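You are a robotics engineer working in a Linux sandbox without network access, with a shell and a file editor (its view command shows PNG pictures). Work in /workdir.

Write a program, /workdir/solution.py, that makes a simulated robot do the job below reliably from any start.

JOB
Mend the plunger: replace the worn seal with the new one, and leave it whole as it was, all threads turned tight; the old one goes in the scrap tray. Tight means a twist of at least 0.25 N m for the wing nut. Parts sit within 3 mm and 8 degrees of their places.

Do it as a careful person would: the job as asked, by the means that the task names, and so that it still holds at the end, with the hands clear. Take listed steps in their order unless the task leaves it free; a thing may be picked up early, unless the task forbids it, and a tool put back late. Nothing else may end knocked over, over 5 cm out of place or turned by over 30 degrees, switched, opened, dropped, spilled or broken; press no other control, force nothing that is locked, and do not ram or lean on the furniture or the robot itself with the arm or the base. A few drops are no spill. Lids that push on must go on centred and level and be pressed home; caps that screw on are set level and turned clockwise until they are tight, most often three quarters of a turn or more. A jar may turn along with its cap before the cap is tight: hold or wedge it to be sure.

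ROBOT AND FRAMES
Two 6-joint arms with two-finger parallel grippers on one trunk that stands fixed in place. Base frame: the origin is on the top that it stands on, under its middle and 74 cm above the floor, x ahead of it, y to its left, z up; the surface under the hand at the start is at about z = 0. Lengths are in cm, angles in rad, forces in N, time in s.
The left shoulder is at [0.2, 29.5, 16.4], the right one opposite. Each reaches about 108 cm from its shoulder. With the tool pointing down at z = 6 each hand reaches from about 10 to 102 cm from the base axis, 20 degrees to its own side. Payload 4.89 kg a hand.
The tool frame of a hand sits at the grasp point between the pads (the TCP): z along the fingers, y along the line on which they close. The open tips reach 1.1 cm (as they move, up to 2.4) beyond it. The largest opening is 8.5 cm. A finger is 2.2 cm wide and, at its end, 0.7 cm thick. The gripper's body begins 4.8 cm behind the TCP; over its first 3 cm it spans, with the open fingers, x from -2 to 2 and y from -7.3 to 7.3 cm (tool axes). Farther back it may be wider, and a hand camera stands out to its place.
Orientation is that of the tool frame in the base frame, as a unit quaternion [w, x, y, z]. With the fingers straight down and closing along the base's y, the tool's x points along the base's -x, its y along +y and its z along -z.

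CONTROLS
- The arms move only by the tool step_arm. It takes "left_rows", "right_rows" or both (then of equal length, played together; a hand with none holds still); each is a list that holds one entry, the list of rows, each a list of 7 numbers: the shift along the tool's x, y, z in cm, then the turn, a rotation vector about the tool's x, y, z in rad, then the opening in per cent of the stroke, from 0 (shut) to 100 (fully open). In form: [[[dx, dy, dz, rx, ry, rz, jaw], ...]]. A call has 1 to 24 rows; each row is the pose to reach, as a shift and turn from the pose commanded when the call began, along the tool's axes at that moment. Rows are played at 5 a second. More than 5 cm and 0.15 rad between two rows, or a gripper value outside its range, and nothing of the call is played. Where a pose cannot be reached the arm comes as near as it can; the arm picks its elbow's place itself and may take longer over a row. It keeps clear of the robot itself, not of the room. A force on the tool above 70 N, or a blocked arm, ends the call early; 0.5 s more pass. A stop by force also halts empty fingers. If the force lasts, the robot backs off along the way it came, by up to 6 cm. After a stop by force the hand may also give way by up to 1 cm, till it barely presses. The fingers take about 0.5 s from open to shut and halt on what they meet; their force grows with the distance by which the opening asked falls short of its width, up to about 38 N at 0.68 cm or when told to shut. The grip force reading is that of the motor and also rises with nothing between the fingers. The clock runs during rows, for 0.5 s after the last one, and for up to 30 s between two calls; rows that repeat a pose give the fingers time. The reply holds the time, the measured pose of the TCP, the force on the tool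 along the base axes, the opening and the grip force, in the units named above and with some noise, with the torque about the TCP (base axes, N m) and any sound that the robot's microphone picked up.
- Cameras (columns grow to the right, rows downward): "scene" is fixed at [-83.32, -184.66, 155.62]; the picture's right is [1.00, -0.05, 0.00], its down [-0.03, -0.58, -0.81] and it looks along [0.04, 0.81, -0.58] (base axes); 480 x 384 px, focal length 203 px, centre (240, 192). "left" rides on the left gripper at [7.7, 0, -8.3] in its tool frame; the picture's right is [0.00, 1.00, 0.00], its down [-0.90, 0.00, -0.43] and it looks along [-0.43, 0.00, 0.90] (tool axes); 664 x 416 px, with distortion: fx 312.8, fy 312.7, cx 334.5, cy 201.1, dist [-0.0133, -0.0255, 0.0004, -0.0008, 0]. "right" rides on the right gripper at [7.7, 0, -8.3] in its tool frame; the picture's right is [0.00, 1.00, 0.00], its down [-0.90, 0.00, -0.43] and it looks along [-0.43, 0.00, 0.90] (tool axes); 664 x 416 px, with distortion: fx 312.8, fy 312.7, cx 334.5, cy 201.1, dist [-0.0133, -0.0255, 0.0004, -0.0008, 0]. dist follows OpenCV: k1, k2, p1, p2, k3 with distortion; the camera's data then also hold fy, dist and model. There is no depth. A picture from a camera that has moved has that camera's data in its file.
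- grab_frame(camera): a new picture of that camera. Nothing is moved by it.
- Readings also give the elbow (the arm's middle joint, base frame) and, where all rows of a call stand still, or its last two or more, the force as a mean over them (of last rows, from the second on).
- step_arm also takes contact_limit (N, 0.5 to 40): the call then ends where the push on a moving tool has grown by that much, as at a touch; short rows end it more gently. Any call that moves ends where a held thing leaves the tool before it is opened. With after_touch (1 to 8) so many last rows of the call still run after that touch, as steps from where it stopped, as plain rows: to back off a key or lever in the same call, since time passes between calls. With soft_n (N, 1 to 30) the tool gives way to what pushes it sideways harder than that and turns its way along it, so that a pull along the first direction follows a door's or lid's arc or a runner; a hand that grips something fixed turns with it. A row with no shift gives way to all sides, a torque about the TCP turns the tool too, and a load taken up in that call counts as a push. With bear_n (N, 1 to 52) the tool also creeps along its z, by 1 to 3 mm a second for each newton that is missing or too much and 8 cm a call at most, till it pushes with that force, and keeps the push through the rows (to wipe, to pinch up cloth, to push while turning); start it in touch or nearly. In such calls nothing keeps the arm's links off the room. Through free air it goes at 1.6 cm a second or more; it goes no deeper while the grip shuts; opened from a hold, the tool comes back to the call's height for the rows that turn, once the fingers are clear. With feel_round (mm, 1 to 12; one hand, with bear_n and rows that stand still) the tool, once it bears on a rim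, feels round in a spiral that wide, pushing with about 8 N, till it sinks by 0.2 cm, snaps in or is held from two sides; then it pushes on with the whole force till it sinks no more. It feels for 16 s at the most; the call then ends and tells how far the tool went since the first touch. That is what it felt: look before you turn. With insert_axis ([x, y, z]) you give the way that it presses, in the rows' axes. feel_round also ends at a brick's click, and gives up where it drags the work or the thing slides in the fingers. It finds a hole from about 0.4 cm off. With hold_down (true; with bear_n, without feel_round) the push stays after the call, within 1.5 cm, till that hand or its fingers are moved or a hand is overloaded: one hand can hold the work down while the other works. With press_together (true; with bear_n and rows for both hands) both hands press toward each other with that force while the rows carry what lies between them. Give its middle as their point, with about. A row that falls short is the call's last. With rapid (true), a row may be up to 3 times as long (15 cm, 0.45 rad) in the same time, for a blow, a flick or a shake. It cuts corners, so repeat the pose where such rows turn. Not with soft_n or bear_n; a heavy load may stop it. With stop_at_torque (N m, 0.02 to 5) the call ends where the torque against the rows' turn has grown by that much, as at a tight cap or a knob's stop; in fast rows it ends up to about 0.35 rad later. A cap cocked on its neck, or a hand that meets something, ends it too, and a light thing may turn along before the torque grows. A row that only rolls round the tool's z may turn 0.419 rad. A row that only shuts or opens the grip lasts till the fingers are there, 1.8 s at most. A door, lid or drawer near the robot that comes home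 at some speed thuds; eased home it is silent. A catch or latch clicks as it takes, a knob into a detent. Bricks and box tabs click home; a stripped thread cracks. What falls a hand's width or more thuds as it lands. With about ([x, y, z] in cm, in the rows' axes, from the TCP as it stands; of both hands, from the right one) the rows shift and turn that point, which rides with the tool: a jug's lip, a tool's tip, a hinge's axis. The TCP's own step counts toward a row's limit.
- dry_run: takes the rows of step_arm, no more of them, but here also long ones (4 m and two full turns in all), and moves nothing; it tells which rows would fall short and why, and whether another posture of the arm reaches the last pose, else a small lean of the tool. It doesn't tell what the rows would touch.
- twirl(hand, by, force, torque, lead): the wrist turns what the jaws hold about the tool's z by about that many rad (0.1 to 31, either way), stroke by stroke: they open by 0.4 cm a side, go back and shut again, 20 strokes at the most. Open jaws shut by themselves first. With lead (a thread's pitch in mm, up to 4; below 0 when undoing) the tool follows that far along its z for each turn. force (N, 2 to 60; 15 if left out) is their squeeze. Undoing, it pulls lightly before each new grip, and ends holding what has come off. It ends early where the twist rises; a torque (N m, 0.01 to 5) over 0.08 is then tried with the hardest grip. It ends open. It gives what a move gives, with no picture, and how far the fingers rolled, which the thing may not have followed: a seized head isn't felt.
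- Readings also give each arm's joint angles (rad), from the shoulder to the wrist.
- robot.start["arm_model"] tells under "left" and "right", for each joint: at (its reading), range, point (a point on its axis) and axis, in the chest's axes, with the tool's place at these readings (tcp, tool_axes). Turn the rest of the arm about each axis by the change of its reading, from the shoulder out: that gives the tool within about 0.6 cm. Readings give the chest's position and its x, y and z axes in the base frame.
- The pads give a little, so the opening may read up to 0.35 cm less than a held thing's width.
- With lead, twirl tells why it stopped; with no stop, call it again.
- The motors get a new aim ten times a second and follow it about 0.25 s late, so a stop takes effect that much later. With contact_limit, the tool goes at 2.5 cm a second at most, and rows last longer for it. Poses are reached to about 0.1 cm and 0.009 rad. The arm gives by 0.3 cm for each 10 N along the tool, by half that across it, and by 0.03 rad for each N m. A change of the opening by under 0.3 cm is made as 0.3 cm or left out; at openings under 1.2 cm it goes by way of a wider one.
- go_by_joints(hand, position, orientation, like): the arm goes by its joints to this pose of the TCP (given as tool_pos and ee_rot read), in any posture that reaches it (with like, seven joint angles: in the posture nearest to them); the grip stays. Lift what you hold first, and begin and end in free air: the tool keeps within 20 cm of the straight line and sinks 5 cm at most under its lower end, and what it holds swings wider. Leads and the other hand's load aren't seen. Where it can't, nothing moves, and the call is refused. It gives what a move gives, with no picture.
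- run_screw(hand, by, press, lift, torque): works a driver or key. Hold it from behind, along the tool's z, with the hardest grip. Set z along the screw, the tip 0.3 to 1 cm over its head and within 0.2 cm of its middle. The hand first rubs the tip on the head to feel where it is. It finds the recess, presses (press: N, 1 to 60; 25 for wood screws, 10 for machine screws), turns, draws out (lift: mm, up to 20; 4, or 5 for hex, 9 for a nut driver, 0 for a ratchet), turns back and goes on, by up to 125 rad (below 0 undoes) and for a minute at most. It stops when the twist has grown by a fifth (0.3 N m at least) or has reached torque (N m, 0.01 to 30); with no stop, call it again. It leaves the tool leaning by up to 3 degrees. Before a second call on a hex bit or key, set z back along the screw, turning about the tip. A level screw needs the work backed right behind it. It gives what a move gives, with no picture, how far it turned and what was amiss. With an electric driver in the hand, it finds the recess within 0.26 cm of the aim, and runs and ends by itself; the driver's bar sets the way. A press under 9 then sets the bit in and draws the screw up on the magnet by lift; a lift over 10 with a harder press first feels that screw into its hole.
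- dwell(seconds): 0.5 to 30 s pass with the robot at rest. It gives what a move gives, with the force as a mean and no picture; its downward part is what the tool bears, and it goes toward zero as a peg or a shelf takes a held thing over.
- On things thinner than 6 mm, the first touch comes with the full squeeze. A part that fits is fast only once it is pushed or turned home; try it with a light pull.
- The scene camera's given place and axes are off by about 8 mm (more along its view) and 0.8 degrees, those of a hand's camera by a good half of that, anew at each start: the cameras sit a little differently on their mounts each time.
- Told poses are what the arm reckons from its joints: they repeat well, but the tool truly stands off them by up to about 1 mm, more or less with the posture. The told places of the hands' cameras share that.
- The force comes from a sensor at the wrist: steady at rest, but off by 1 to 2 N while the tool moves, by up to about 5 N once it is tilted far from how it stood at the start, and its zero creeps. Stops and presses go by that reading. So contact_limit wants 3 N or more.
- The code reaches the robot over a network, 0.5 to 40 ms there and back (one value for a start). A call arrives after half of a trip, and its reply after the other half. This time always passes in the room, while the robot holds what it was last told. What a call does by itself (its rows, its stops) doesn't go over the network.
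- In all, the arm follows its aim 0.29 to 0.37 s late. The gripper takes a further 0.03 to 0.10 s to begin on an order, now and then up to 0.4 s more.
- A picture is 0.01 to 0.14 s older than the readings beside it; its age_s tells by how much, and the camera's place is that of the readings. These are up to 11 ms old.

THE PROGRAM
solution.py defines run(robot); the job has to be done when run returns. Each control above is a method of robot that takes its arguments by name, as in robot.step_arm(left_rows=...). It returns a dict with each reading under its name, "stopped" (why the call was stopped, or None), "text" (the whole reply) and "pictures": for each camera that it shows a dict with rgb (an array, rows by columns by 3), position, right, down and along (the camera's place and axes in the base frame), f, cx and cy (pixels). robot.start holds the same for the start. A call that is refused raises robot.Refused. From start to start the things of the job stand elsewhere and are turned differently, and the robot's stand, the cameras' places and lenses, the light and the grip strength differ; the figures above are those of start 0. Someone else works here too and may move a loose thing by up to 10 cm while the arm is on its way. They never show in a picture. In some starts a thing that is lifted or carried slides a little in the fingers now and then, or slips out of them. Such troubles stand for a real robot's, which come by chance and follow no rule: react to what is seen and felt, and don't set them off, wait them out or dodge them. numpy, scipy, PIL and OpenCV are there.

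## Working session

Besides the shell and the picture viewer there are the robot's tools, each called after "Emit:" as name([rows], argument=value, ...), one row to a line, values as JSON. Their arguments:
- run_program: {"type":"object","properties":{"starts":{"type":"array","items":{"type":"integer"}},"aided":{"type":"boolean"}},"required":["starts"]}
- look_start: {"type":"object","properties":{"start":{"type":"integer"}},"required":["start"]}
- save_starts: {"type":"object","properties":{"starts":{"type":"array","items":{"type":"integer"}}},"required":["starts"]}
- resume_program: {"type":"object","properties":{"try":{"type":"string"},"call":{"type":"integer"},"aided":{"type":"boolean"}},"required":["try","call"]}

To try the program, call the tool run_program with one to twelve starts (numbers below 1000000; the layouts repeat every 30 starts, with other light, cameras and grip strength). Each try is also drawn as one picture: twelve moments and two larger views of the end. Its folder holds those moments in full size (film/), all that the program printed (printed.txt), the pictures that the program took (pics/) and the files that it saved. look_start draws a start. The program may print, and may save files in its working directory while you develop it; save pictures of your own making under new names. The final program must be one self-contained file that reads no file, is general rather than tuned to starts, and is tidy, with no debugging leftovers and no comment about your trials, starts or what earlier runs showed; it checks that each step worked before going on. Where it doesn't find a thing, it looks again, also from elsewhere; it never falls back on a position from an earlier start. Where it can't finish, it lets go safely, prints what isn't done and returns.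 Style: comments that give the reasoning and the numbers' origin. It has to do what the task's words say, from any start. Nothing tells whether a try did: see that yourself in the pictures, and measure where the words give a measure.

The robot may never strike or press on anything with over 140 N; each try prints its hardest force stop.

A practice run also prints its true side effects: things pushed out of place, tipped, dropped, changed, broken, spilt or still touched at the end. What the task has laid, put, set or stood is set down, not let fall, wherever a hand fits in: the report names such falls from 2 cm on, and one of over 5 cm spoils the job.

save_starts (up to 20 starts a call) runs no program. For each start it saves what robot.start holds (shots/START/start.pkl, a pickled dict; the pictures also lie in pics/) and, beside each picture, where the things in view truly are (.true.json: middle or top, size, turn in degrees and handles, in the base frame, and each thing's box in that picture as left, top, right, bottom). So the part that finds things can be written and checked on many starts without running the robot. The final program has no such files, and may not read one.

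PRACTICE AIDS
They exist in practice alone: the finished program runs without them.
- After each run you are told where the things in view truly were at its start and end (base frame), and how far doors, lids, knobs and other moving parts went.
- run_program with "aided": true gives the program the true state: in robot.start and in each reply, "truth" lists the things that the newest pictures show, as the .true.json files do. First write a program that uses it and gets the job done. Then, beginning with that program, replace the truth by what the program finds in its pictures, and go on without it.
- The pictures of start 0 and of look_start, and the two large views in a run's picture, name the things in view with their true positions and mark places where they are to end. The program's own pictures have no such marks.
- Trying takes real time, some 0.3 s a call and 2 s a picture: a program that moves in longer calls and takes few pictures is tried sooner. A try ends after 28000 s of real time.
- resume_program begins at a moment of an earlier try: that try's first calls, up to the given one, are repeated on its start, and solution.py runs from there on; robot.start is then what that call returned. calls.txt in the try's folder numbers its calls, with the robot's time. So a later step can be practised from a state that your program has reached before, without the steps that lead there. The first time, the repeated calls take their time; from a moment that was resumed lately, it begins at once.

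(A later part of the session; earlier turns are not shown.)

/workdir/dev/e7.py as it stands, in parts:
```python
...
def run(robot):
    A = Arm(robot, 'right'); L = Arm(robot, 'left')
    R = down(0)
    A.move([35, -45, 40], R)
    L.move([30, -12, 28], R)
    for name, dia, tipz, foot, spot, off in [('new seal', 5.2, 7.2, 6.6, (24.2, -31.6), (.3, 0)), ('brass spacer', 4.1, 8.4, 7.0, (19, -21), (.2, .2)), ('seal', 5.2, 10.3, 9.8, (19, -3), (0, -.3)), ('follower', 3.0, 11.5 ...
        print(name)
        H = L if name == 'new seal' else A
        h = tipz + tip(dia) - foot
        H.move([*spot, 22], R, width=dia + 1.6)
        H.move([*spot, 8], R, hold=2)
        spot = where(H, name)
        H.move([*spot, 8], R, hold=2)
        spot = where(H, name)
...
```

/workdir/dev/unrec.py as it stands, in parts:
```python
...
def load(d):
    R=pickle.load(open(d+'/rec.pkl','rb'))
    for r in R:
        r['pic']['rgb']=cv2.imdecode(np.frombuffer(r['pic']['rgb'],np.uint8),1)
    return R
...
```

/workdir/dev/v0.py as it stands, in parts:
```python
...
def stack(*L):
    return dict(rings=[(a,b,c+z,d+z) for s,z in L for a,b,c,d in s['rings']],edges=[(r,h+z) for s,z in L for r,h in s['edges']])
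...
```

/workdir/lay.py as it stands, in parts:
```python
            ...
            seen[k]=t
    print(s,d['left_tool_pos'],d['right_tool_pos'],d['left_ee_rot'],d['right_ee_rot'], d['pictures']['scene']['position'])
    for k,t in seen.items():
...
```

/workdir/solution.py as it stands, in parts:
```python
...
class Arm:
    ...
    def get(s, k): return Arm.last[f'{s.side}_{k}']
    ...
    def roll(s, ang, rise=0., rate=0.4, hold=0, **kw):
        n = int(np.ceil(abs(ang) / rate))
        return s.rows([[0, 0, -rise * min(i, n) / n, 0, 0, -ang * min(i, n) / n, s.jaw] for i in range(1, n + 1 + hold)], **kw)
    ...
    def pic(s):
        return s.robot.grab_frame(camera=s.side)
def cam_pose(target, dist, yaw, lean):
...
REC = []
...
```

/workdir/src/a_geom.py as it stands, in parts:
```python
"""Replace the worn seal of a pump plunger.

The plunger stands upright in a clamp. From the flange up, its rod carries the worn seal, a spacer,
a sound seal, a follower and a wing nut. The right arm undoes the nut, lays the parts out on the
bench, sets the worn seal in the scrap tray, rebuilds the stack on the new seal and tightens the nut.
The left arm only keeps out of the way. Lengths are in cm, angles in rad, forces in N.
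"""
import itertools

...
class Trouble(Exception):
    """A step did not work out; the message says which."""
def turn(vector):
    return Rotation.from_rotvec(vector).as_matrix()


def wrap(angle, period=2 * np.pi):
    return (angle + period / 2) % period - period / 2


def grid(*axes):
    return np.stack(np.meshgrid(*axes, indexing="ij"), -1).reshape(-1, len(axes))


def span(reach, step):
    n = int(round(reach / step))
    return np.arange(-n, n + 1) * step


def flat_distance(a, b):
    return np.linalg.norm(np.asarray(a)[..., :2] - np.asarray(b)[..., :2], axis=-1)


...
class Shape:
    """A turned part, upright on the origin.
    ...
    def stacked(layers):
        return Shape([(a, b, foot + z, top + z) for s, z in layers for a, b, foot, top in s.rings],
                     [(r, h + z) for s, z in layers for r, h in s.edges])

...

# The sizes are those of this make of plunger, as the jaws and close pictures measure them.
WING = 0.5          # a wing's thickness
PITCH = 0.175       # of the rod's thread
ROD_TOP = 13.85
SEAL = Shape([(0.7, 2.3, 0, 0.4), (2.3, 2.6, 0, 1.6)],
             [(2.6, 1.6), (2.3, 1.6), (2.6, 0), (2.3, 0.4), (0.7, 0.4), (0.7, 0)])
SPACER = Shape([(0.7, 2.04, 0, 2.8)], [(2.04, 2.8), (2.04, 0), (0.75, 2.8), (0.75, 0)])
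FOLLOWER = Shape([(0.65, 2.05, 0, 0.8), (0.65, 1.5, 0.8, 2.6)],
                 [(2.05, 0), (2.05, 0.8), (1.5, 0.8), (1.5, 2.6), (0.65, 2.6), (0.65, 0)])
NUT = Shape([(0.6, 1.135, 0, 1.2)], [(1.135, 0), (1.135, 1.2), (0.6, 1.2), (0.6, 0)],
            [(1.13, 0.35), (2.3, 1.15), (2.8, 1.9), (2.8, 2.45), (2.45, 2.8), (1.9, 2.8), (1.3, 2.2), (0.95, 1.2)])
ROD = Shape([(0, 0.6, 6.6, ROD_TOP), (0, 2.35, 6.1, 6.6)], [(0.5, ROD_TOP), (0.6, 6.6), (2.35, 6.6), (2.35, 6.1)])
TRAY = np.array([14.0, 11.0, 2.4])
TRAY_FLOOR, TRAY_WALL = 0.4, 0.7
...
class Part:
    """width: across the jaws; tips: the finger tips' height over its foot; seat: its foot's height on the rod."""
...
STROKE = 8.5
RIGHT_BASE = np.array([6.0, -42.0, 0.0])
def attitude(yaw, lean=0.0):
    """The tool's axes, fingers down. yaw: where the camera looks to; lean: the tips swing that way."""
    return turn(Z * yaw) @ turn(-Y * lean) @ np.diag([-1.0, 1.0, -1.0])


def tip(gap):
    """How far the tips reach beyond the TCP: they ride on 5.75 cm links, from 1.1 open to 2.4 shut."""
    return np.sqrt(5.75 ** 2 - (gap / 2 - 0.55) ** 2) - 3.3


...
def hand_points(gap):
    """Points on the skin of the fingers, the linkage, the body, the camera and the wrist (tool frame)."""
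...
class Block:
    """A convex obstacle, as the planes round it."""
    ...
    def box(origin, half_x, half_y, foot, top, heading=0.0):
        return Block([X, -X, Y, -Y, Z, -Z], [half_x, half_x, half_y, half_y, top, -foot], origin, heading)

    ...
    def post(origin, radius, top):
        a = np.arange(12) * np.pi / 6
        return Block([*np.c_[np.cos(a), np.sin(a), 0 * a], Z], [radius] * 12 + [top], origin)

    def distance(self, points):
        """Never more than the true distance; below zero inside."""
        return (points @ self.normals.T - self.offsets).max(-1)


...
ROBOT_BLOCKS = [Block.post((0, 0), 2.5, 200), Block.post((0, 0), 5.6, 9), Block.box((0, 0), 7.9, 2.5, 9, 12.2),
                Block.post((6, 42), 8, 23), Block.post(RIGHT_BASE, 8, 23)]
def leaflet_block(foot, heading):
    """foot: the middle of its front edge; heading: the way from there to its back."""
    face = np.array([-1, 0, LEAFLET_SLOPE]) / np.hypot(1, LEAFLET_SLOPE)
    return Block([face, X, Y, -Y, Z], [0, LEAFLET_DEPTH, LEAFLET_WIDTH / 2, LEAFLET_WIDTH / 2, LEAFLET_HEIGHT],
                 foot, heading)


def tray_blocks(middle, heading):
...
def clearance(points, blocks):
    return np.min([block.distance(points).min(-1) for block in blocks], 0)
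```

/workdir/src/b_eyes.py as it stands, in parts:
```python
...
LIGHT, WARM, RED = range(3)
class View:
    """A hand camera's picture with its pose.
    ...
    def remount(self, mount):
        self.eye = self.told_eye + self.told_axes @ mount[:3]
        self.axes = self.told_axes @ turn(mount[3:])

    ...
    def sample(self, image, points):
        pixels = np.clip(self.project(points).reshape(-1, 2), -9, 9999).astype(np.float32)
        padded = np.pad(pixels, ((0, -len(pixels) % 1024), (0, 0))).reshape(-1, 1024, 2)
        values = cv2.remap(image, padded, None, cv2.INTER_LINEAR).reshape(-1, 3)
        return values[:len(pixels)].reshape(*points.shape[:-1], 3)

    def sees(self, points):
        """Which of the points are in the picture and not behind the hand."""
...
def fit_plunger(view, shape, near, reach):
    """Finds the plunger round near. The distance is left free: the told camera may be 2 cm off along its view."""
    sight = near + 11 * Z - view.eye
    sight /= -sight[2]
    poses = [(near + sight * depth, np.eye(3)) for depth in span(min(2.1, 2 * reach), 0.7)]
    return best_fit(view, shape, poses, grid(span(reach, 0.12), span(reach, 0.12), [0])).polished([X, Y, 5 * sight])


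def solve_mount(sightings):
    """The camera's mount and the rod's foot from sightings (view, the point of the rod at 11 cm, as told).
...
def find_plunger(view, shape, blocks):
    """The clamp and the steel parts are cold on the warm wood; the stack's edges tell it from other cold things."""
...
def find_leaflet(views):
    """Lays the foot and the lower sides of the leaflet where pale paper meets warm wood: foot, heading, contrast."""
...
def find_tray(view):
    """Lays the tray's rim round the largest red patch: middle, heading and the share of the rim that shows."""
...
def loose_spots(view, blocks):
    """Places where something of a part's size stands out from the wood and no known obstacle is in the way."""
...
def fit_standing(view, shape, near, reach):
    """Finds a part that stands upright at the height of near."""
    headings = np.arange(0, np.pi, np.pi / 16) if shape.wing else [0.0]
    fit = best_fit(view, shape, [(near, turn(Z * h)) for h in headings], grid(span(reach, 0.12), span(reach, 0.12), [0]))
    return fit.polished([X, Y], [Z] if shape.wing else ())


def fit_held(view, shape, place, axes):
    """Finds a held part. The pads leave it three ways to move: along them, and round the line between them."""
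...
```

```bash
cd /workdir; cat > src/c_arm.py <<'E'

# ---------------------------------------------------------------- moving

class Pose(NamedTuple):
    """The TCP and the tool's attitude. The yaw counts whole turns, as the wrist's stops do."""
    p: np.ndarray
    yaw: float
    lean: float = 0.0

    @property
    def axes(self):
        return attitude(self.yaw, self.lean)

    def raised(self, by):
        return self._replace(p=self.p + by * Z)

    def at_height(self, z):
        return self.raised(z - self.p[2])

    def toward(self, other, share):
        return Pose(*(a + (b - a) * share for a, b in zip(self, other)))

    def steps_to(self, other, shift, angle):
        swing = np.hypot(other.yaw - self.yaw, other.lean - self.lean)
        return max(1, int(np.ceil(max(np.linalg.norm(other.p - self.p) / shift, swing / angle))))


def camera_at(eye, yaw, lean):
    return Pose(np.array(eye) - attitude(yaw, lean) @ (7.7, 0, -8.3), yaw, lean)


def wrist_middle(place):
    """The right hand's yaw over a place with its last joint at zero; the wrist stands 13.3 cm off the arm's plane."""
    x, y = place[:2] - RIGHT_BASE[:2]
    return np.arctan2(y, x) - np.arcsin(min(1.0, 13.3 / np.hypot(x, y)))


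WRIST_RANGE = 2.8       # the last joint stops at 3.05


class Arm:
    """Rows count from the pose last commanded, so that is kept: as read in free air, as reckoned under load."""

    def __init__(self, robot, side):
        self.robot, self.side, self.reading = robot, side, robot.start
        self.opening = min(self.gap, STROKE)
        self.pose = Pose(self.position, 0.0)
        self.resync()

    def read(self, name):
        return np.array(self.reading[f"{self.side}_{name}"], float)

    @property
    def position(self):
        return self.read("tool_pos")

    @property
    def axes(self):
        return Rotation.from_quat(np.roll(self.read("ee_rot"), -1)).as_matrix()

    @property
    def gap(self):
        return float(self.read("finger_gap"))

    @property
    def force(self):
        return self.read("mean force" if f"{self.side}_mean force" in self.reading else "contact_force")

    @property
    def twist(self):
        return self.read("wrist_torque")[2]

    def resync(self):
        self.aim_axes = axes = self.axes
        yaw = self.pose.yaw + wrap(np.arctan2(-axes[0, 1], axes[1, 1]) - self.pose.yaw)
        self.pose = Pose(self.position, yaw, np.arcsin(-axes[2, 0]))

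    def rows(self, poses):
        jaw = 100 * np.clip(self.opening / STROKE, 0, 1)
        return {f"{self.side}_rows": [[[*map(float, (pose.p - self.pose.p) @ self.aim_axes),
                                       *map(float, Rotation.from_matrix(self.aim_axes.T @ pose.axes).as_rotvec()),
                                       float(jaw)] for pose in poses]]}

    def play(self, poses, **options):
        self.reading = self.robot.step_arm(**self.rows(poses), **options)
        self.pose, self.aim_axes = poses[-1], poses[-1].axes
        return bool(self.reading["stopped"])

    def can_reach(self, poses):
        legs, last = [], self.pose
        for pose in poses:
            n = last.steps_to(pose, 25, 1.2)
            legs += [last.toward(pose, (i + 1) / n) for i in range(n)]
            last = pose
        try:
            return "fall short" not in self.robot.dry_run(**self.rows(legs))["text"]
        except self.robot.Refused:
            return False

    def move(self, goal, speed=4.0):
        """Through free air, easing in and out (the fastest row is 1.5 times the mean); speed is in cm a row."""
        start = self.pose
        count = start.steps_to(goal, speed / 1.5, 0.13 / 1.5)
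        legs = -(-count // 22)
        n = -(-count // legs)
        ease = [t * t * (3 - 2 * t) for t in np.arange(1, n + 1) / n] + [1, 1]
        for leg in range(legs):
            here, there = self.pose, start.toward(goal, (leg + 1) / legs)
            stopped = self.play([here.toward(there, t) for t in ease])
            self.resync()
            if stopped or self.pose.steps_to(there, 1.0, 0.06) > 1:
                raise Trouble(f"the {self.side} arm did not get to {np.round(there.p, 1)}")

    def feel(self, goal, step, limit=5.0):
        """Goes on until something resists; True if so. A stop comes 1.25 rows late, at 33 N for each cm."""
        while True:
            here = self.pose
            n = here.steps_to(goal, step, 0.1)
            poses = [here.toward(goal, (i + 1) / n) for i in range(min(n, 22))]
            stopped = self.play(poses + poses[-1:], contact_limit=limit)
            self.resync()
            if stopped or self.pose.steps_to(poses[-1], 0.6, 0.06) > 1:
                return True
            if n <= 22:
                return False

    def grip(self, opening):
        self.opening = opening
        self.reading = self.robot.step_arm(**{f"{self.side}_rows": [[[0.0] * 6 + [100 * float(opening) / STROKE]] * 2]})

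    def nudge(self, shift=(0, 0, 0), angle=0.0, rate=0.3, **options):
        """A shift, or a roll about the upright tool, from the commanded pose alone, for use under load."""
        n = max(1, int(np.ceil(abs(angle) / rate)))
        step = np.r_[np.array(shift) @ self.aim_axes, 0, 0, -angle] / n
        rows = [[*map(float, step * min(i + 1, n)), 100 * float(self.opening) / STROKE] for i in range(n + 3)]
        self.reading = self.robot.step_arm(**{f"{self.side}_rows": [rows]}, **options)
        self.pose = Pose(self.pose.p + shift, self.pose.yaw + angle, self.pose.lean)
        self.aim_axes = self.aim_axes @ turn(-Z * angle)
        if self.reading["stopped"]:
            self.resync()
        return bool(self.reading["stopped"])

E
cat > src/d_job.py <<'E'

# ---------------------------------------------------------------- the job

class Lost(Trouble):
    """The part has left the fingers."""


OVER_ROD = 20.5         # TCP height at which the open fingers and any held part clear the whole plunger
HOVER = 7.0             # the last look at a part is from so far over its grip
PLAY = 1.6              # the jaws open so much wider than a part
WINGS_FREE = 7.5        # opening at which the fingers swing clear of the wings
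GOOD = 0.5              # edge match: true fits give 0.6 to 0.9, wood and other parts under 0.4
TIGHT = 0.45            # N m; the task's 0.25 with room for the sensor's noise and the nut's settling
SURVEY = [camera_at((23, -3, 53), 0, -0.25), camera_at((25, 20, 50), 0.3, -0.25),
          camera_at((28, -24, 50), 0, -0.35), camera_at((42, 0, 53), 0, -0.25)]
AHEAD = [camera_at((15, -14, 50), 0, 0.35), camera_at((20, 5, 55), 0, 0.15)]


class Job:
    def __init__(self, robot):
        self.robot = robot
        self.arm, self.idle = Arm(robot, "right"), Arm(robot, "left")
        self.mount = np.zeros(6)
        self.leaflet = self.rod = self.tray = None
        # The tips go as deep as what lies below allows, less 0.2 cm for the arm's error. At the
        # lowest seal it is the palm that sets the limit, 4.8 cm behind the TCP and over the rod's end.
        self.stack = [Part("lower seal", SEAL, 5.2, 0.55, 6.6), Part("spacer", SPACER, 4.08, 1.45, 7.0),
                      Part("upper seal", SEAL, 5.2, 0.35, 9.8), Part("follower", FOLLOWER, 3.0, 1.4, 10.2),
                      Part("wing nut", NUT, 2.27, 0.22, 12.8)]
        self.nut = self.stack[-1]
        self.new = Part("new seal", SEAL, 5.2, 0.55, 6.6)
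        self.parts = self.stack + [self.new]
        self.worn = None
        self.held = None            # the part in the fingers
        self.hold = None            # its foot and its axes in the tool frame
        self.todo = []

    # ---- the room

    def plunger_shape(self):
        return Shape.stacked([(ROD, 0)] + [(part.shape, part.seat) for part in self.stack])

    def blocks(self, but=None, stack=True):
        blocks = list(ROBOT_BLOCKS)
        if self.leaflet is not None:
            blocks.append(self.leaflet)
        if self.tray is not None:
            blocks += tray_blocks(*self.tray)
        if self.rod is not None:
            blocks += [Block.post(self.rod, 4.3, 4.3), Block.post(self.rod, 5.8, 1.0)]     # the clamp and its lugs
            if stack:
                top = max([6.6] + [part.seat + part.shape.height for part in self.stack])
                blocks += [Block.post(self.rod, 2.8, top), Block.post(self.rod, 0.8, ROD_TOP)]
        return blocks + [Block.post(part.place, part.shape.radius, part.place[2] + part.shape.height)
                         for part in self.parts if part.place is not None and part is not but]

    def skin(self, gap):
        """The hand with what it holds, in the tool frame."""
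        points = hand_points(gap)
        if self.held:
            foot, axes = self.hold
            a = np.arange(12) * np.pi / 6
            rim = np.c_[np.cos(a), np.sin(a), 0 * a] * self.held.shape.radius
            points = np.vstack([points, foot + rim @ axes.T, foot + (rim + self.held.shape.height * Z) @ axes.T])
        return points

    @staticmethod
    def room(poses, skin, blocks):
        """The least clearance on the straight ways through the poses."""
        along = [poses[0]]
        for a, b in zip(poses, poses[1:]):
            n = a.steps_to(b, 2.0, 0.2)
            along += [a.toward(b, (i + 1) / n) for i in range(n)]
        return min(clearance(skin @ pose.axes.T + pose.p, blocks) for pose in along)

    def route(self, goal):
        """Up, across and down, as low as is clear, if need be bowed away from the mast; None if there is no way."""
        start, skin, blocks = self.arm.pose, self.skin(self.arm.gap), self.blocks()
        need = min(1.5, *(self.room([pose], skin, blocks) - 0.2 for pose in (start, goal)))
        for rise, bow in sorted(itertools.product(range(0, 32, 4), (0, 10)), key=sum):
            z = max(start.p[2], goal.p[2]) + rise
            middle = start.toward(goal, 0.5).at_height(z)
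            way = [start.at_height(z), *[middle._replace(p=middle.p + bow * X)] * (bow > 0), goal.at_height(z), goal]
            if self.room([start] + way, skin, blocks) >= need:
                return way
        return None

    def follow(self, way):
        for pose in way:
            if self.arm.pose.steps_to(pose, 0.3, 0.03) > 1:
                self.arm.move(pose, speed=3.0 if self.held else 4.5)
                self.check_grip()

    def travel(self, goal, then=()):
        """Goes there, provided the arm can also reach the poses that are to follow."""
        way = self.route(goal)
        if way is None or not self.arm.can_reach(way + list(then)):
            return False
        self.follow(way)
        return True

    def yaws(self, place, first=0.0, step=np.pi / 12):
        middle = wrist_middle(place)
        return [yaw for yaw in first + span(3 * np.pi, step) if abs(yaw - middle) < WRIST_RANGE]

    def approach(self, poses, gap, blocks, hover):
        """Goes over the best of these poses: with room round the hand, upright, and turning little."""
        skin, ranked = self.skin(gap), []
        for pose in poses:
            room = self.room([pose, hover(pose)], skin, blocks)
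            if room > 0.3:
                ranked.append((3 * max(0, 1.6 - room) + 6 * abs(pose.lean) + 0.15 * abs(pose.yaw - self.arm.pose.yaw)
                               + 0.2 * abs(pose.yaw - wrist_middle(pose.p)), len(ranked), pose))
        for _, _, pose in sorted(ranked)[:80]:
            if self.travel(hover(pose), [pose.raised(-0.5)]):
                return pose
        return None

    # ---- looking

    def look(self):
        view = View(self.robot.grab_frame(camera="right")["pictures"]["right"], self.mount)
        view.hand = self.arm.position, self.arm.axes, self.arm.gap
        return view

    def make_room(self):
        """Both hands start higher than anything on the bench; the left one waits high up and to its side."""
        self.idle.move(Pose(np.array([58.0, 30.0, 58.0]), 0.0))
        self.arm.opening = STROKE
        self.arm.move(self.arm.pose.at_height(max(45.0, self.arm.pose.p[2])))

    def survey(self):
        """Finds the leaflet, the plunger and the tray, from further places if the first look misses one."""
        self.leaflet_views = []
        for pose in [AHEAD[0], SURVEY[0], AHEAD[1]]:
            self.arm.move(pose)
            self.leaflet_views.append(self.look())
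            if len(self.leaflet_views) > 1 and self.place_leaflet():
                break
        else:       # with no leaflet to steer round, nothing is in the way
            self.leaflet = None
        view = self.leaflet_views[1]
        for pose in SURVEY[1:] + [None]:
            fit = find_plunger(view, self.plunger_shape(), self.blocks())
            if fit and fit.match > 0.42:
                self.rod = fit.place
                return
            if pose:
                self.arm.move(pose)
                view = self.look()
        raise Trouble("the plunger was not found")

    def place_leaflet(self):
        foot, heading, contrast = find_leaflet(self.leaflet_views)
        self.leaflet = leaflet_block(foot, heading)
        return contrast > 0.12      # 0.25 is the most; a wrong place gives about half of a true one

    def calibrate(self):
        """Looks at the plunger from all round: the camera's error turns with the hand, the rod stays."""
        sightings, views = [], []
        for shift, z, yaw, reach in (((0, 0), 30, 0, 2.0), ((0, 0), OVER_ROD, 0, 1.2), ((0, 0), OVER_ROD, np.pi / 2, 1.2),
                                     ((3, 7), OVER_ROD, np.pi / 2, 0.7), ((0, 0), OVER_ROD, -np.pi / 2, 0.7)):
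            if self.travel(Pose(self.rod + (*shift, z), yaw)):
                view = self.look()
                fit = fit_plunger(view, self.plunger_shape(), self.rod, reach)
                if fit.match > GOOD:
                    sightings.append((view, (fit.place + 11 * Z - view.eye) @ view.axes))
                    views.append(view)
                    self.mount, self.rod, misfit = solve_mount(sightings)
        if len(sightings) < 3 or misfit > 4:
            raise Trouble("the plunger could not be measured")
        for view in self.leaflet_views:
            view.remount(self.mount)
        if self.leaflet is not None:
            self.place_leaflet()

        # The worn seal has gone black; a sound one is as warm in colour as the new one.
        def warmth(seal):
            walls = [view.sample(view.colours, self.rod + (seal.seat + 0.7) * Z + np.array(
                [turn(Z * a) @ (view.eye - self.rod) * (1, 1, 0) for a in span(0.9, 0.1)])
                * 2.6 / flat_distance(view.eye, self.rod)) for view in views if flat_distance(view.eye, self.rod) > 6]
            return np.median(np.concatenate(walls)[:, WARM])
        self.worn = min((part for part in self.stack if part.shape is SEAL), key=warmth)
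        self.new.seat, self.new.tips = self.worn.seat, self.worn.tips
        self.see_wings(views[-1], self.nut.seat)

    def see_wings(self, view, height):
        fit = fit_standing(view, NUT, self.rod + height * Z, 0.0)
        if fit.match > 0.4:
            self.nut.axes = fit.axes
        return fit.match > 0.4

    def see_tray(self, view):
        found = find_tray(view)
        if found and found[2] > 0.6:
            self.tray = found[:2]
            return True
        return False

    def see_part(self, view, part):
        """Looks for a loose part in one picture, first where it was."""
        others = [other.place for other in self.parts if other is not part and other.place is not None]
        spots = [] if part.place is None else [part.place]
        for search in (False, True):
            if search:
                spots = loose_spots(view, self.blocks(but=part))
            fits = [fit_standing(view, part.shape, spot, 1.8) for spot in spots]
            fits = [fit for fit in fits if fit.match > GOOD and all(flat_distance(fit.place, p) > 2.5 for p in others)]
            if fits:
                fit = max(fits, key=lambda fit: fit.match)
                part.place, part.axes = fit.place, fit.axes
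                return True
        return False

    def search(self, what, sees, near=None):
        """Looks from over the place where a thing last was, then over the whole bench."""
        nearby = [] if near is None else [camera_at(near + (0, 0, 40), 0, -0.3)]
        for pose in nearby + SURVEY:
            if self.travel(pose) and sees(self.look()):
                return
        raise Trouble(f"the {what} was not found")

    def search_part(self, part):
        near, part.place = part.place, None
        self.search(part.name, lambda view: self.see_part(view, part), near)

    # ---- holding

    def close_on(self, part, foot):
        """Shuts 1 cm under the width, which gives the full grip; the pads give by up to 0.35 cm."""
        self.arm.grip(part.width - 1.0)
        if not -0.45 < self.arm.gap - part.width < 0.25:
            return False
        axes = self.arm.axes
        self.held, self.hold = part, ((foot - self.arm.position) @ axes * (1, 0, 1), axes.T @ part.axes)
        return True

    def release(self, opening):
        self.arm.grip(opening)
        self.held = self.hold = None

    def check_grip(self):
        if self.held and self.arm.gap < self.held.width - 0.6:
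            part, self.held, self.hold = self.held, None, None
            part.place = None
            raise Lost(f"the {part.name} slipped out")

    def check_hold(self):
        """Measures how the part lies in the fingers now, since it may have slid on the way."""
        self.check_grip()
        view = self.look()
        tcp, axes, _ = view.hand
        fit = fit_held(view, self.held.shape, tcp + axes @ self.hold[0], axes @ self.hold[1])
        if fit.match > GOOD:
            self.hold = (fit.place - tcp) @ axes * (1, 0, 1), axes.T @ fit.axes
        return view

    def grip_pose(self, part, foot, yaw, lean=0.0):
        """The middle of the pads' last 1.2 cm goes on the part's axis; a leaning tip's corner clears the bench."""
        height = max(part.tips + 0.6, 0.22 + 0.6 * np.cos(lean) + 1.1 * abs(np.sin(lean)))
        return Pose(foot + height * Z - attitude(yaw, lean) @ Z * (tip(part.width) - 0.6), yaw, lean)

    def carry_pose(self, foot, yaw):
        """The pose that puts the held part upright with its foot there."""
        up = self.hold[1][:, 2]
        lean = np.arctan2(-up[0], -up[2])
        return Pose(foot - attitude(yaw, lean) @ self.hold[0], yaw, lean)

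    def set_down(self, pose):
        """Lowers the held part till the bench takes it, and only then lets go."""
        part = self.held
        early = self.arm.feel(pose.raised(0.6), 0.4)
        touched = early or self.arm.feel(pose.raised(-0.8), 0.1, limit=4.0)
        self.check_grip()
        if not touched or self.arm.position[2] > pose.p[2] + 0.7:
            self.arm.move(pose.raised(HOVER))
            return False
        axes = self.arm.axes
        part.place = (self.arm.position + axes @ self.hold[0]) * (1, 1, 0)
        part.axes = axes @ self.hold[1]
        part.axes = turn(Z * part.heading)
        self.release(part.width + PLAY)
        self.arm.move(self.arm.pose.raised(HOVER), speed=2.0)
        return True

    def free_spots(self, avoid):
        """Places on the bench with room for the open hand, where it can stand upright, near the plunger."""
        spots = grid(np.arange(12, 55, 1.5), np.arange(-45, 28, 1.5), [0.5])
        spots = spots[flat_distance(spots, RIGHT_BASE) > 30]     # nearer in, the arm's own base is in the way
        blocks = self.blocks() + [Block.post(spot, 2, 3) for spot in avoid]
        if self.tray is not None:
            blocks.append(Block.box(self.tray[0], *TRAY[:2] / 2, -5, TRAY[2], self.tray[1]))
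        room = np.min([block.distance(spots * (1, 1, 0) - 20 * Z * (block is not self.leaflet)) for block in blocks], 0)
        score = np.minimum(room, 9.0) - 0.1 * flat_distance(spots, self.rod)
        return spots[score.argmax()] * (1, 1, 0)

    def lay_down(self):
        part, avoid = self.held, []
        for _ in range(6):
            spot = self.free_spots(avoid)
            avoid.append(spot)
            pose = self.approach([self.carry_pose(spot, yaw) for yaw in self.yaws(spot)], part.width + PLAY,
                                 self.blocks(), lambda pose: pose.raised(4.0))
            if pose:
                self.check_hold()
                if self.set_down(self.carry_pose(spot, pose.yaw)):
                    return
        raise Trouble(f"no place was found for the {part.name}")

    def pick_up(self, part):
        """Takes a part from the bench with the hand upright; from a cramped place it is first moved into the open."""
        for _ in range(10):
            if part.place is None:
                self.search_part(part)
            opening = part.width + PLAY
            self.arm.opening = opening
            yaws = self.yaws(part.place)
            if part.shape.wing:     # the pads need the hub's flanks, between the wings
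                yaws = [yaw for yaw in self.yaws(part.place, part.heading) if abs(wrap(yaw - part.heading, np.pi)) < 0.3]
            poses = [self.grip_pose(part, part.place, yaw, lean) for yaw in yaws for lean in (0, -0.25, 0.25, -0.5, 0.5, -0.7)]
            pose = self.approach(poses, opening, self.blocks(but=part), lambda pose: pose.raised(HOVER))
            if pose is None:
                raise Trouble(f"the {part.name} lies where the hand cannot get at it")
            before, heading = part.place, part.heading
            if not self.see_part(self.look(), part):
                self.search_part(part)
                continue
            if flat_distance(before, part.place) > 0.8 or part.shape.wing and abs(wrap(part.heading - heading, np.pi)) > 0.2:
                continue
            pose = self.grip_pose(part, part.place, pose.yaw, pose.lean)
            self.arm.move(pose.raised(3.5))
            if self.arm.feel(pose, 0.3) or not self.close_on(part, part.place):
                self.release(opening)
                self.arm.move(pose.raised(HOVER), speed=2.0)
                continue
            part.place = None
            self.arm.move(pose.raised(4.0), speed=1.5)
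            self.check_grip()
            if pose.lean == 0:
                return
            self.lay_down()
        raise Trouble(f"the {part.name} could not be picked up")

    # ---- on the rod

    def take_off(self, part):
        """Draws the top part off the rod."""
        foot, opening = self.rod + part.seat * Z, part.width + PLAY
        self.arm.opening = opening
        pose = self.approach([self.grip_pose(part, foot, yaw) for yaw in self.yaws(self.rod)], opening,
                             self.blocks(stack=False), lambda pose: pose.at_height(OVER_ROD))
        if pose is None:
            raise Trouble("the hand cannot get at the plunger")
        self.arm.move(pose.at_height(OVER_ROD - 2))
        if self.arm.feel(pose.raised(1.5), 0.4) or self.arm.feel(pose, 0.2) or not self.close_on(part, foot):
            self.release(opening)
            self.arm.move(pose.at_height(OVER_ROD), speed=2.0)
            raise Trouble(f"the {part.name} could not be gripped")
        self.draw_off()

    def draw_off(self):
        if self.arm.feel(self.arm.pose.at_height(OVER_ROD), 0.4, limit=15.0):
            raise Trouble(f"the {self.held.name} sticks on the rod")
        self.stack.remove(self.held)
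        self.check_grip()

    def over_rod(self, yaws):
        """Brings the held part upright and centred to 0.6 cm over the rod's end; gives the pose that touches it."""
        end = self.rod + ROD_TOP * Z
        pose = self.approach([self.carry_pose(self.rod + self.held.seat * Z, yaw) for yaw in yaws], self.held.width + PLAY,
                             self.blocks(stack=False), lambda pose: pose.at_height(OVER_ROD))
        if pose is None:
            raise Trouble("the hand cannot get at the plunger")
        self.check_hold()
        pose = self.carry_pose(end, pose.yaw)
        self.arm.move(pose.raised(1.8))
        self.arm.feel(pose.raised(0.6), 0.2)
        return pose

    def put_on(self, part):
        pose = self.over_rod(self.yaws(self.rod))
        if self.arm.feel(pose.raised(-1.2), 0.1, limit=4.0):
            self.check_grip()
            self.arm.play([self.arm.pose] * 3, bear_n=5.0, feel_round=5.0)
            self.arm.resync()
        seat = pose.p[2] - ROD_TOP + part.seat
        if self.arm.position[2] > seat + 0.6:
            self.arm.feel(self.arm.pose.at_height(seat + 0.6), 0.3, limit=6.0)
        touched = self.arm.feel(self.arm.pose.at_height(seat - 0.5), 0.1)
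        self.check_grip()
        if not touched or abs(self.arm.position[2] - seat) > 0.35:
            self.arm.feel(self.arm.pose.at_height(OVER_ROD), 0.4, limit=15.0)
            return False
        self.release(part.width + PLAY)
        self.stack.append(part)
        self.arm.move(self.arm.pose.at_height(OVER_ROD), speed=2.0)
        return True

    # ---- the wing nut

    def sweeps(self, yaws, angle):
        """Those of the yaws from which the wrist and the room allow a stroke by that angle, the best first."""
        skin, blocks, middle = self.skin(WINGS_FREE), self.blocks(stack=False), wrist_middle(self.rod)
        low = self.grip_pose(self.nut, self.rod + self.nut.seat * Z, 0.0)
        fine = [yaw for yaw in yaws if abs(yaw + angle - middle) < WRIST_RANGE
                and self.room([low._replace(yaw=yaw), low._replace(yaw=yaw + angle)], skin, blocks) > 1.0]
        return sorted(fine, key=lambda yaw: abs(yaw + angle / 2 - middle))

    def threaded(self):
        """A pull of 0.3 cm meets 6 to 10 N while the thread holds, and next to none once the nut is free."""
        before = self.arm.force[2]
        self.arm.nudge(0.3 * Z)
        pull = before - self.arm.force[2]
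        self.arm.nudge(-0.3 * Z)
        return pull > 3.0

    def regrip_nut(self, angle):
        self.release(WINGS_FREE)
        self.arm.nudge(angle=angle, rate=0.4)
        if not self.close_on(self.nut, self.arm.position - (self.nut.tips + tip(self.nut.width)) * Z):
            raise Trouble("the fingers missed the wing nut's hub")

    def undo_nut(self):
        """Half turns by the hub, rising with the thread, until a light pull lifts the nut."""
        nut, foot = self.nut, self.rod + self.nut.seat * Z
        self.arm.opening = WINGS_FREE
        for yaw in self.sweeps(self.yaws(self.rod, nut.heading, np.pi), np.pi):
            pose = self.grip_pose(nut, foot, yaw)
            if self.travel(pose.at_height(OVER_ROD), [pose, pose._replace(yaw=yaw + np.pi)]):
                break
        else:
            raise Trouble("the hand has no room to turn the wing nut")
        self.arm.move(pose.raised(3.0))
        if self.arm.feel(pose, 0.3) or not self.close_on(nut, foot):
            raise Trouble("the fingers missed the wing nut's hub")
        for _ in range(2 * self.strokes()):
            self.arm.nudge(PITCH / 2 * Z, np.pi)
            if not self.threaded():
                self.arm.resync()
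                return self.draw_off()
            self.regrip_nut(-np.pi)
        raise Trouble("the wing nut does not come off")

    def strokes(self):
        return int(np.ceil(2 * (ROD_TOP - self.nut.seat) / PITCH))

    def do_up_nut(self):
        """Starts the nut on the thread and runs it down in half turns until the twist rises."""
        nut = self.nut
        pose = self.over_rod(self.sweeps(self.yaws(self.rod), -np.pi)[:3])
        self.arm.feel(pose.raised(-0.4), 0.1, limit=4.0)
        self.check_grip()
        for stroke in range(2 * self.strokes()):
            seated = self.arm.nudge(-PITCH / 2 * Z, -np.pi, rate=0.2, stop_at_torque=0.15)
            if stroke == 0 and not self.threaded():
                self.arm.resync()
                self.arm.feel(self.arm.pose.at_height(OVER_ROD), 0.4, limit=15.0)
                return False
            if seated:
                break
            self.regrip_nut(np.pi)
        nut.axes = self.arm.axes @ self.hold[1]
        self.release(WINGS_FREE)
        self.stack.append(nut)
        self.arm.resync()
        self.arm.move(self.arm.pose.at_height(OVER_ROD), speed=2.0)
        return True

    def tighten(self):
        """The hub slips in the pads at about 0.3 N m, so the last bit is done across the wings' tips."""
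        for _ in range(4):
            if not self.see_wings(self.look(), self.nut.seat):
                raise Trouble("the wing nut is not down on the follower")
            self.arm.opening = WINGS_FREE
            for yaw in self.sweeps(self.yaws(self.rod, self.nut.heading + np.pi / 2, np.pi), -1.0):
                pose = Pose(self.rod + (self.nut.seat + 3.1) * Z, yaw)
                if self.travel(pose.at_height(OVER_ROD), [pose, pose._replace(yaw=yaw - 1.0)]):
                    break
            else:
                raise Trouble("the hand has no room to tighten the wing nut")
            self.arm.move(pose.raised(2.5))
            twist = 0.0
            if not self.arm.feel(pose, 0.3):
                zero = self.arm.twist
                self.arm.grip(2 * NUT.radius - 1.0)
                for _ in range(33 if abs(self.arm.gap - 2 * NUT.radius) < 0.4 else 0):
                    self.arm.nudge(angle=-0.03)
                    twist = self.arm.twist - zero
                    if twist > TIGHT:
                        break
            self.arm.grip(WINGS_FREE)
            self.arm.resync()
            self.arm.move(self.arm.pose.at_height(OVER_ROD), speed=2.0)
            if twist > TIGHT:
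                return
        raise Trouble("the wing nut did not get tight")

    # ---- the scrap tray

    def scrap(self):
        part = self.held
        for _ in range(6):
            middle, heading = self.tray
            foot = middle + TRAY_FLOOR * Z
            pose = self.approach([self.carry_pose(foot, yaw) for yaw in self.yaws(middle, heading)], part.width + 1.0,
                                 self.blocks(), lambda pose: pose.raised(12.0))
            if pose is None:
                raise Trouble("the hand cannot get at the scrap tray")
            if not self.see_tray(self.check_hold()):
                self.search("scrap tray", self.see_tray, middle)
            elif flat_distance(middle, self.tray[0]) < 1.0 and abs(wrap(heading - self.tray[1], np.pi)) < 0.15:
                pose = self.carry_pose(self.tray[0] + TRAY_FLOOR * Z, pose.yaw)
                self.arm.move(pose.raised(4.0), speed=2.5)
                if self.set_down(pose):
                    return
        raise Trouble("the worn seal could not be set in the scrap tray")

    def run(self):
        self.make_room()
        self.survey()
        self.calibrate()
        view = self.leaflet_views[1]
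        if not self.see_tray(view):
            self.search("scrap tray", self.see_tray)
        if not self.see_part(view, self.new):
            self.search_part(self.new)
        above = self.stack[self.stack.index(self.worn) + 1:]
        self.undo_nut()
        self.lay_down()
        for part in above[-2::-1]:
            self.take_off(part)
            self.lay_down()
        self.take_off(self.worn)
        self.scrap()
        for part in [self.new] + above:
            for _ in range(4):
                self.pick_up(part)
                if self.do_up_nut() if part is self.nut else self.put_on(part):
                    break
                self.lay_down()
            else:
                raise Trouble(f"the {part.name} does not go on")
        self.tighten()
        self.arm.move(self.arm.pose.at_height(30))


def run(robot):
    Job(robot).run()
E
sed -i 's/^import itertools$/import itertools\nfrom typing import NamedTuple/' src/a_geom.py
cat > dev/wrap.py <<'E'


# ======== development wrapper (not part of the final program)
import pickle, traceback, time as _time
np.set_printoptions(precision=2, suppress=True, linewidth=200)
LOG = open('log.txt', 'w'); REC = []; STATE = dict(truth={}, n=0, t=0, tag=[])
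def log(*a): print(f"[{STATE['n']} {STATE['t']:.0f}]", *a, file=LOG, flush=True)
def true_name(job, part):
    return {'lower seal': 'worn seal', 'upper seal': 'seal', 'spacer': 'brass spacer'}.get(part.name, part.name)
class Spy:
    def __init__(s, robot): s.r, s.start, s.Refused = robot, robot.start, robot.Refused
    def __getattr__(s, name):
        def call(**kw):
            out = getattr(s.r, name)(**kw); STATE['n'] += 1; STATE['t'] = out.get('time', STATE['t']); STATE['last'] = out
            if name == 'dry_run':
                if 'fall short' in out['text']: log('  dry:', out['text'][:150].replace('\n', ' '))
            elif name != 'grab_frame':
                extra = [l for l in out['text'].split('\n') if l and not l.startswith(('left', 'right', 'chest', 'head', 'time', 'stopped'))]
                if out['stopped'] or extra: log('  stop:', (out['stopped'] or '')[:90], out['right_tool_pos'], out['right_contact_force'], 'gap', out['right_finger_gap'], *extra)
                print(STATE['n'], STATE['t'], STATE['tag'][-1:], out['right_tool_pos'], out.get('right_mean force', out['right_contact_force']), out['right_wrist_torque'], out['right_finger_gap'], out['right_finger_force'], file=CALLS, flush=True)
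            for t in out.get('truth') or []:
                if 'centre' in t:
                    old = STATE['truth'].get(t['name']); j = STATE.get('job')
                    if name == 'grab_frame' and old and j and np.linalg.norm(np.subtract(old['centre'], t['centre'])) > .25 and old['centre'][2] < 2.5 and not (j.held and true_name(j, j.held) == t['name']) and t['centre'][2] < 2.5:
                        log('  MOVED', t['name'], old['centre'], '->', t['centre'], old['yaw'], t['yaw'], t['tilt'])
                    STATE['truth'][t['name']] = t
            return out
        return call
CALLS = open('calls_dev.txt', 'w')
def traced(name):
    f = getattr(Job, name)
    def g(s, *a, **k):
        STATE['tag'].append(name); lab = ' '.join(x.name for x in a if isinstance(x, Part))
        log(name, lab)
        try:
            out = f(s, *a, **k)
            if out is False: log(name, '-> False')
            return out
        finally: STATE['tag'].pop()
    setattr(Job, name, g)
for _n in TRACE if 'TRACE' in globals() else 'survey calibrate undo_nut lay_down take_off scrap pick_up put_on do_up_nut tighten search set_down'.split():
    traced(_n)
_look = Job.look
def look(s):
    v = _look(s); out = STATE['last']; p = dict(out['pictures']['right']); p['rgb'] = cv2.imencode('.png', p['rgb'])[1].tobytes()
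    REC.append(dict(tag=STATE['tag'][-1] if STATE['tag'] else '', n=STATE['n'], pic=p, pos=s.arm.position, rot=s.arm.axes, gap=s.arm.gap, truth=out.get('truth'), mount=s.mount, rod=s.rod,
                    held=s.held and s.held.name, hold=s.hold, stack=[q.name for q in s.stack], places={q.name: q.place for q in s.parts}, tray=s.tray,
                    leaflet=s.leaflet and (s.leaflet.normals, s.leaflet.offsets)))
    STATE['now'] = {t['name']: t for t in out.get('truth') or [] if 'centre' in t}
    return v
Job.look = look
_see = Job.see_part
def see_part(s, view, part):
    ok = _see(s, view, part); t = STATE['truth'].get(true_name(s, part))
    log('  see', part.name, ok, part.place, f'pic {len(REC) - 1}', *(('err', (part.place - t['centre'])[:2], 'tilt', t['tilt']) if t and ok else ('true', t)))
    return ok
Job.see_part = see_part
_hold = Job.check_hold
def check_hold(s):
    h0 = s.hold; v = _hold(s); t = STATE['now'].get(true_name(s, s.held)); A = s.arm.axes
    c = s.arm.position + A @ (s.hold[0] + s.hold[1][:, 2] * s.held.shape.height / 2)
    tilt = np.degrees(np.arccos(np.clip((A @ s.hold[1])[2, 2], -1, 1)))
    log('  hold', s.held.name, f'pic {len(REC) - 1}', 'nofit' if s.hold is h0 else '', 'slid', s.hold[0] - h0[0], 'tilt %.1f' % tilt, *(('| err', (c - t['centre']) @ A, 'true tilt', t['tilt']) if t else ()))
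    return v
Job.check_hold = check_hold
_appr = Job.approach
def approach(s, *a, **k):
    p = _appr(s, *a, **k); log('  approach', p and (p.p, round(p.yaw, 2), round(p.lean, 2))); return p
Job.approach = approach
_cal = Job.calibrate
def calibrate(s):
    _cal(s); log('  mount', s.mount * (1, 1, 1, 57, 57, 57), 'rod', s.rod, 'worn', s.worn.name, 'wings', round(np.degrees(s.nut.heading)))
Job.calibrate = calibrate
_init = Job.__init__
def init(s, robot): _init(s, robot); STATE['job'] = s
Job.__init__ = init
_run = run
def run(robot):
    try: _run(Spy(robot)); log('END')
    except Exception as e:
        log('FAIL', traceback.format_exc()[-900:]); print('FAIL', repr(e)[:100])
        try: STATE['job'].look(); log(STATE['now'])
        except Exception: pass
    pickle.dump(REC, open('rec.pkl', 'wb'))
E
cat > dev/build.sh <<'E'
cd /workdir; cat src/a_geom.py src/b_eyes.py src/c_arm.py src/d_job.py > src/final.py; cat src/final.py dev/wrap.py > solution.py; python -c "import ast;ast.parse(open('solution.py').read())"
E
sh dev/build.sh; wc -l src/final.py
```

```text
1191 src/final.py
```

Emit:
run_program(starts=[0], aided=true)

```text
start 0: the program ran to its end; ended at 766 s after 377 calls; force stops 0; side effects: none; picture: runs/016_start0/film.png
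truly, at the start (base frame, cm): brass spacer middle [30.0, -12.0, 8.4], turned -90.0 degrees; worn seal middle [30.0, -12.0, 7.4], turned -90.0 degrees; scrap tray top [21.5, 6.0, 0.4], turned -77.0 degrees; leaflet middle [53.4, -24.2, 13.3], turned -78.0 degrees
truly, at the end (base frame, cm): new seal middle [29.9, -12.0, 7.4], turned -109.0 degrees; seal middle [29.9, -12.0, 10.6], turned -92.0 degrees; follower middle [30.0, -11.9, 11.5], turned -93.0 degrees; wing nut middle [30.0, -12.0, 14.2], turned 69.0 degrees; worn seal middle [21.1, 5.9, 1.2], turned -108.0 degrees; scrap tray top [21.5, 6.0, 0.4], turned -77.0 degrees; leaflet middle [53.4, -24.2, 13.3], turned -78.0 degrees; scrap tray middle [21.5, 6.0, 1.2], turned -77.0 degrees
```

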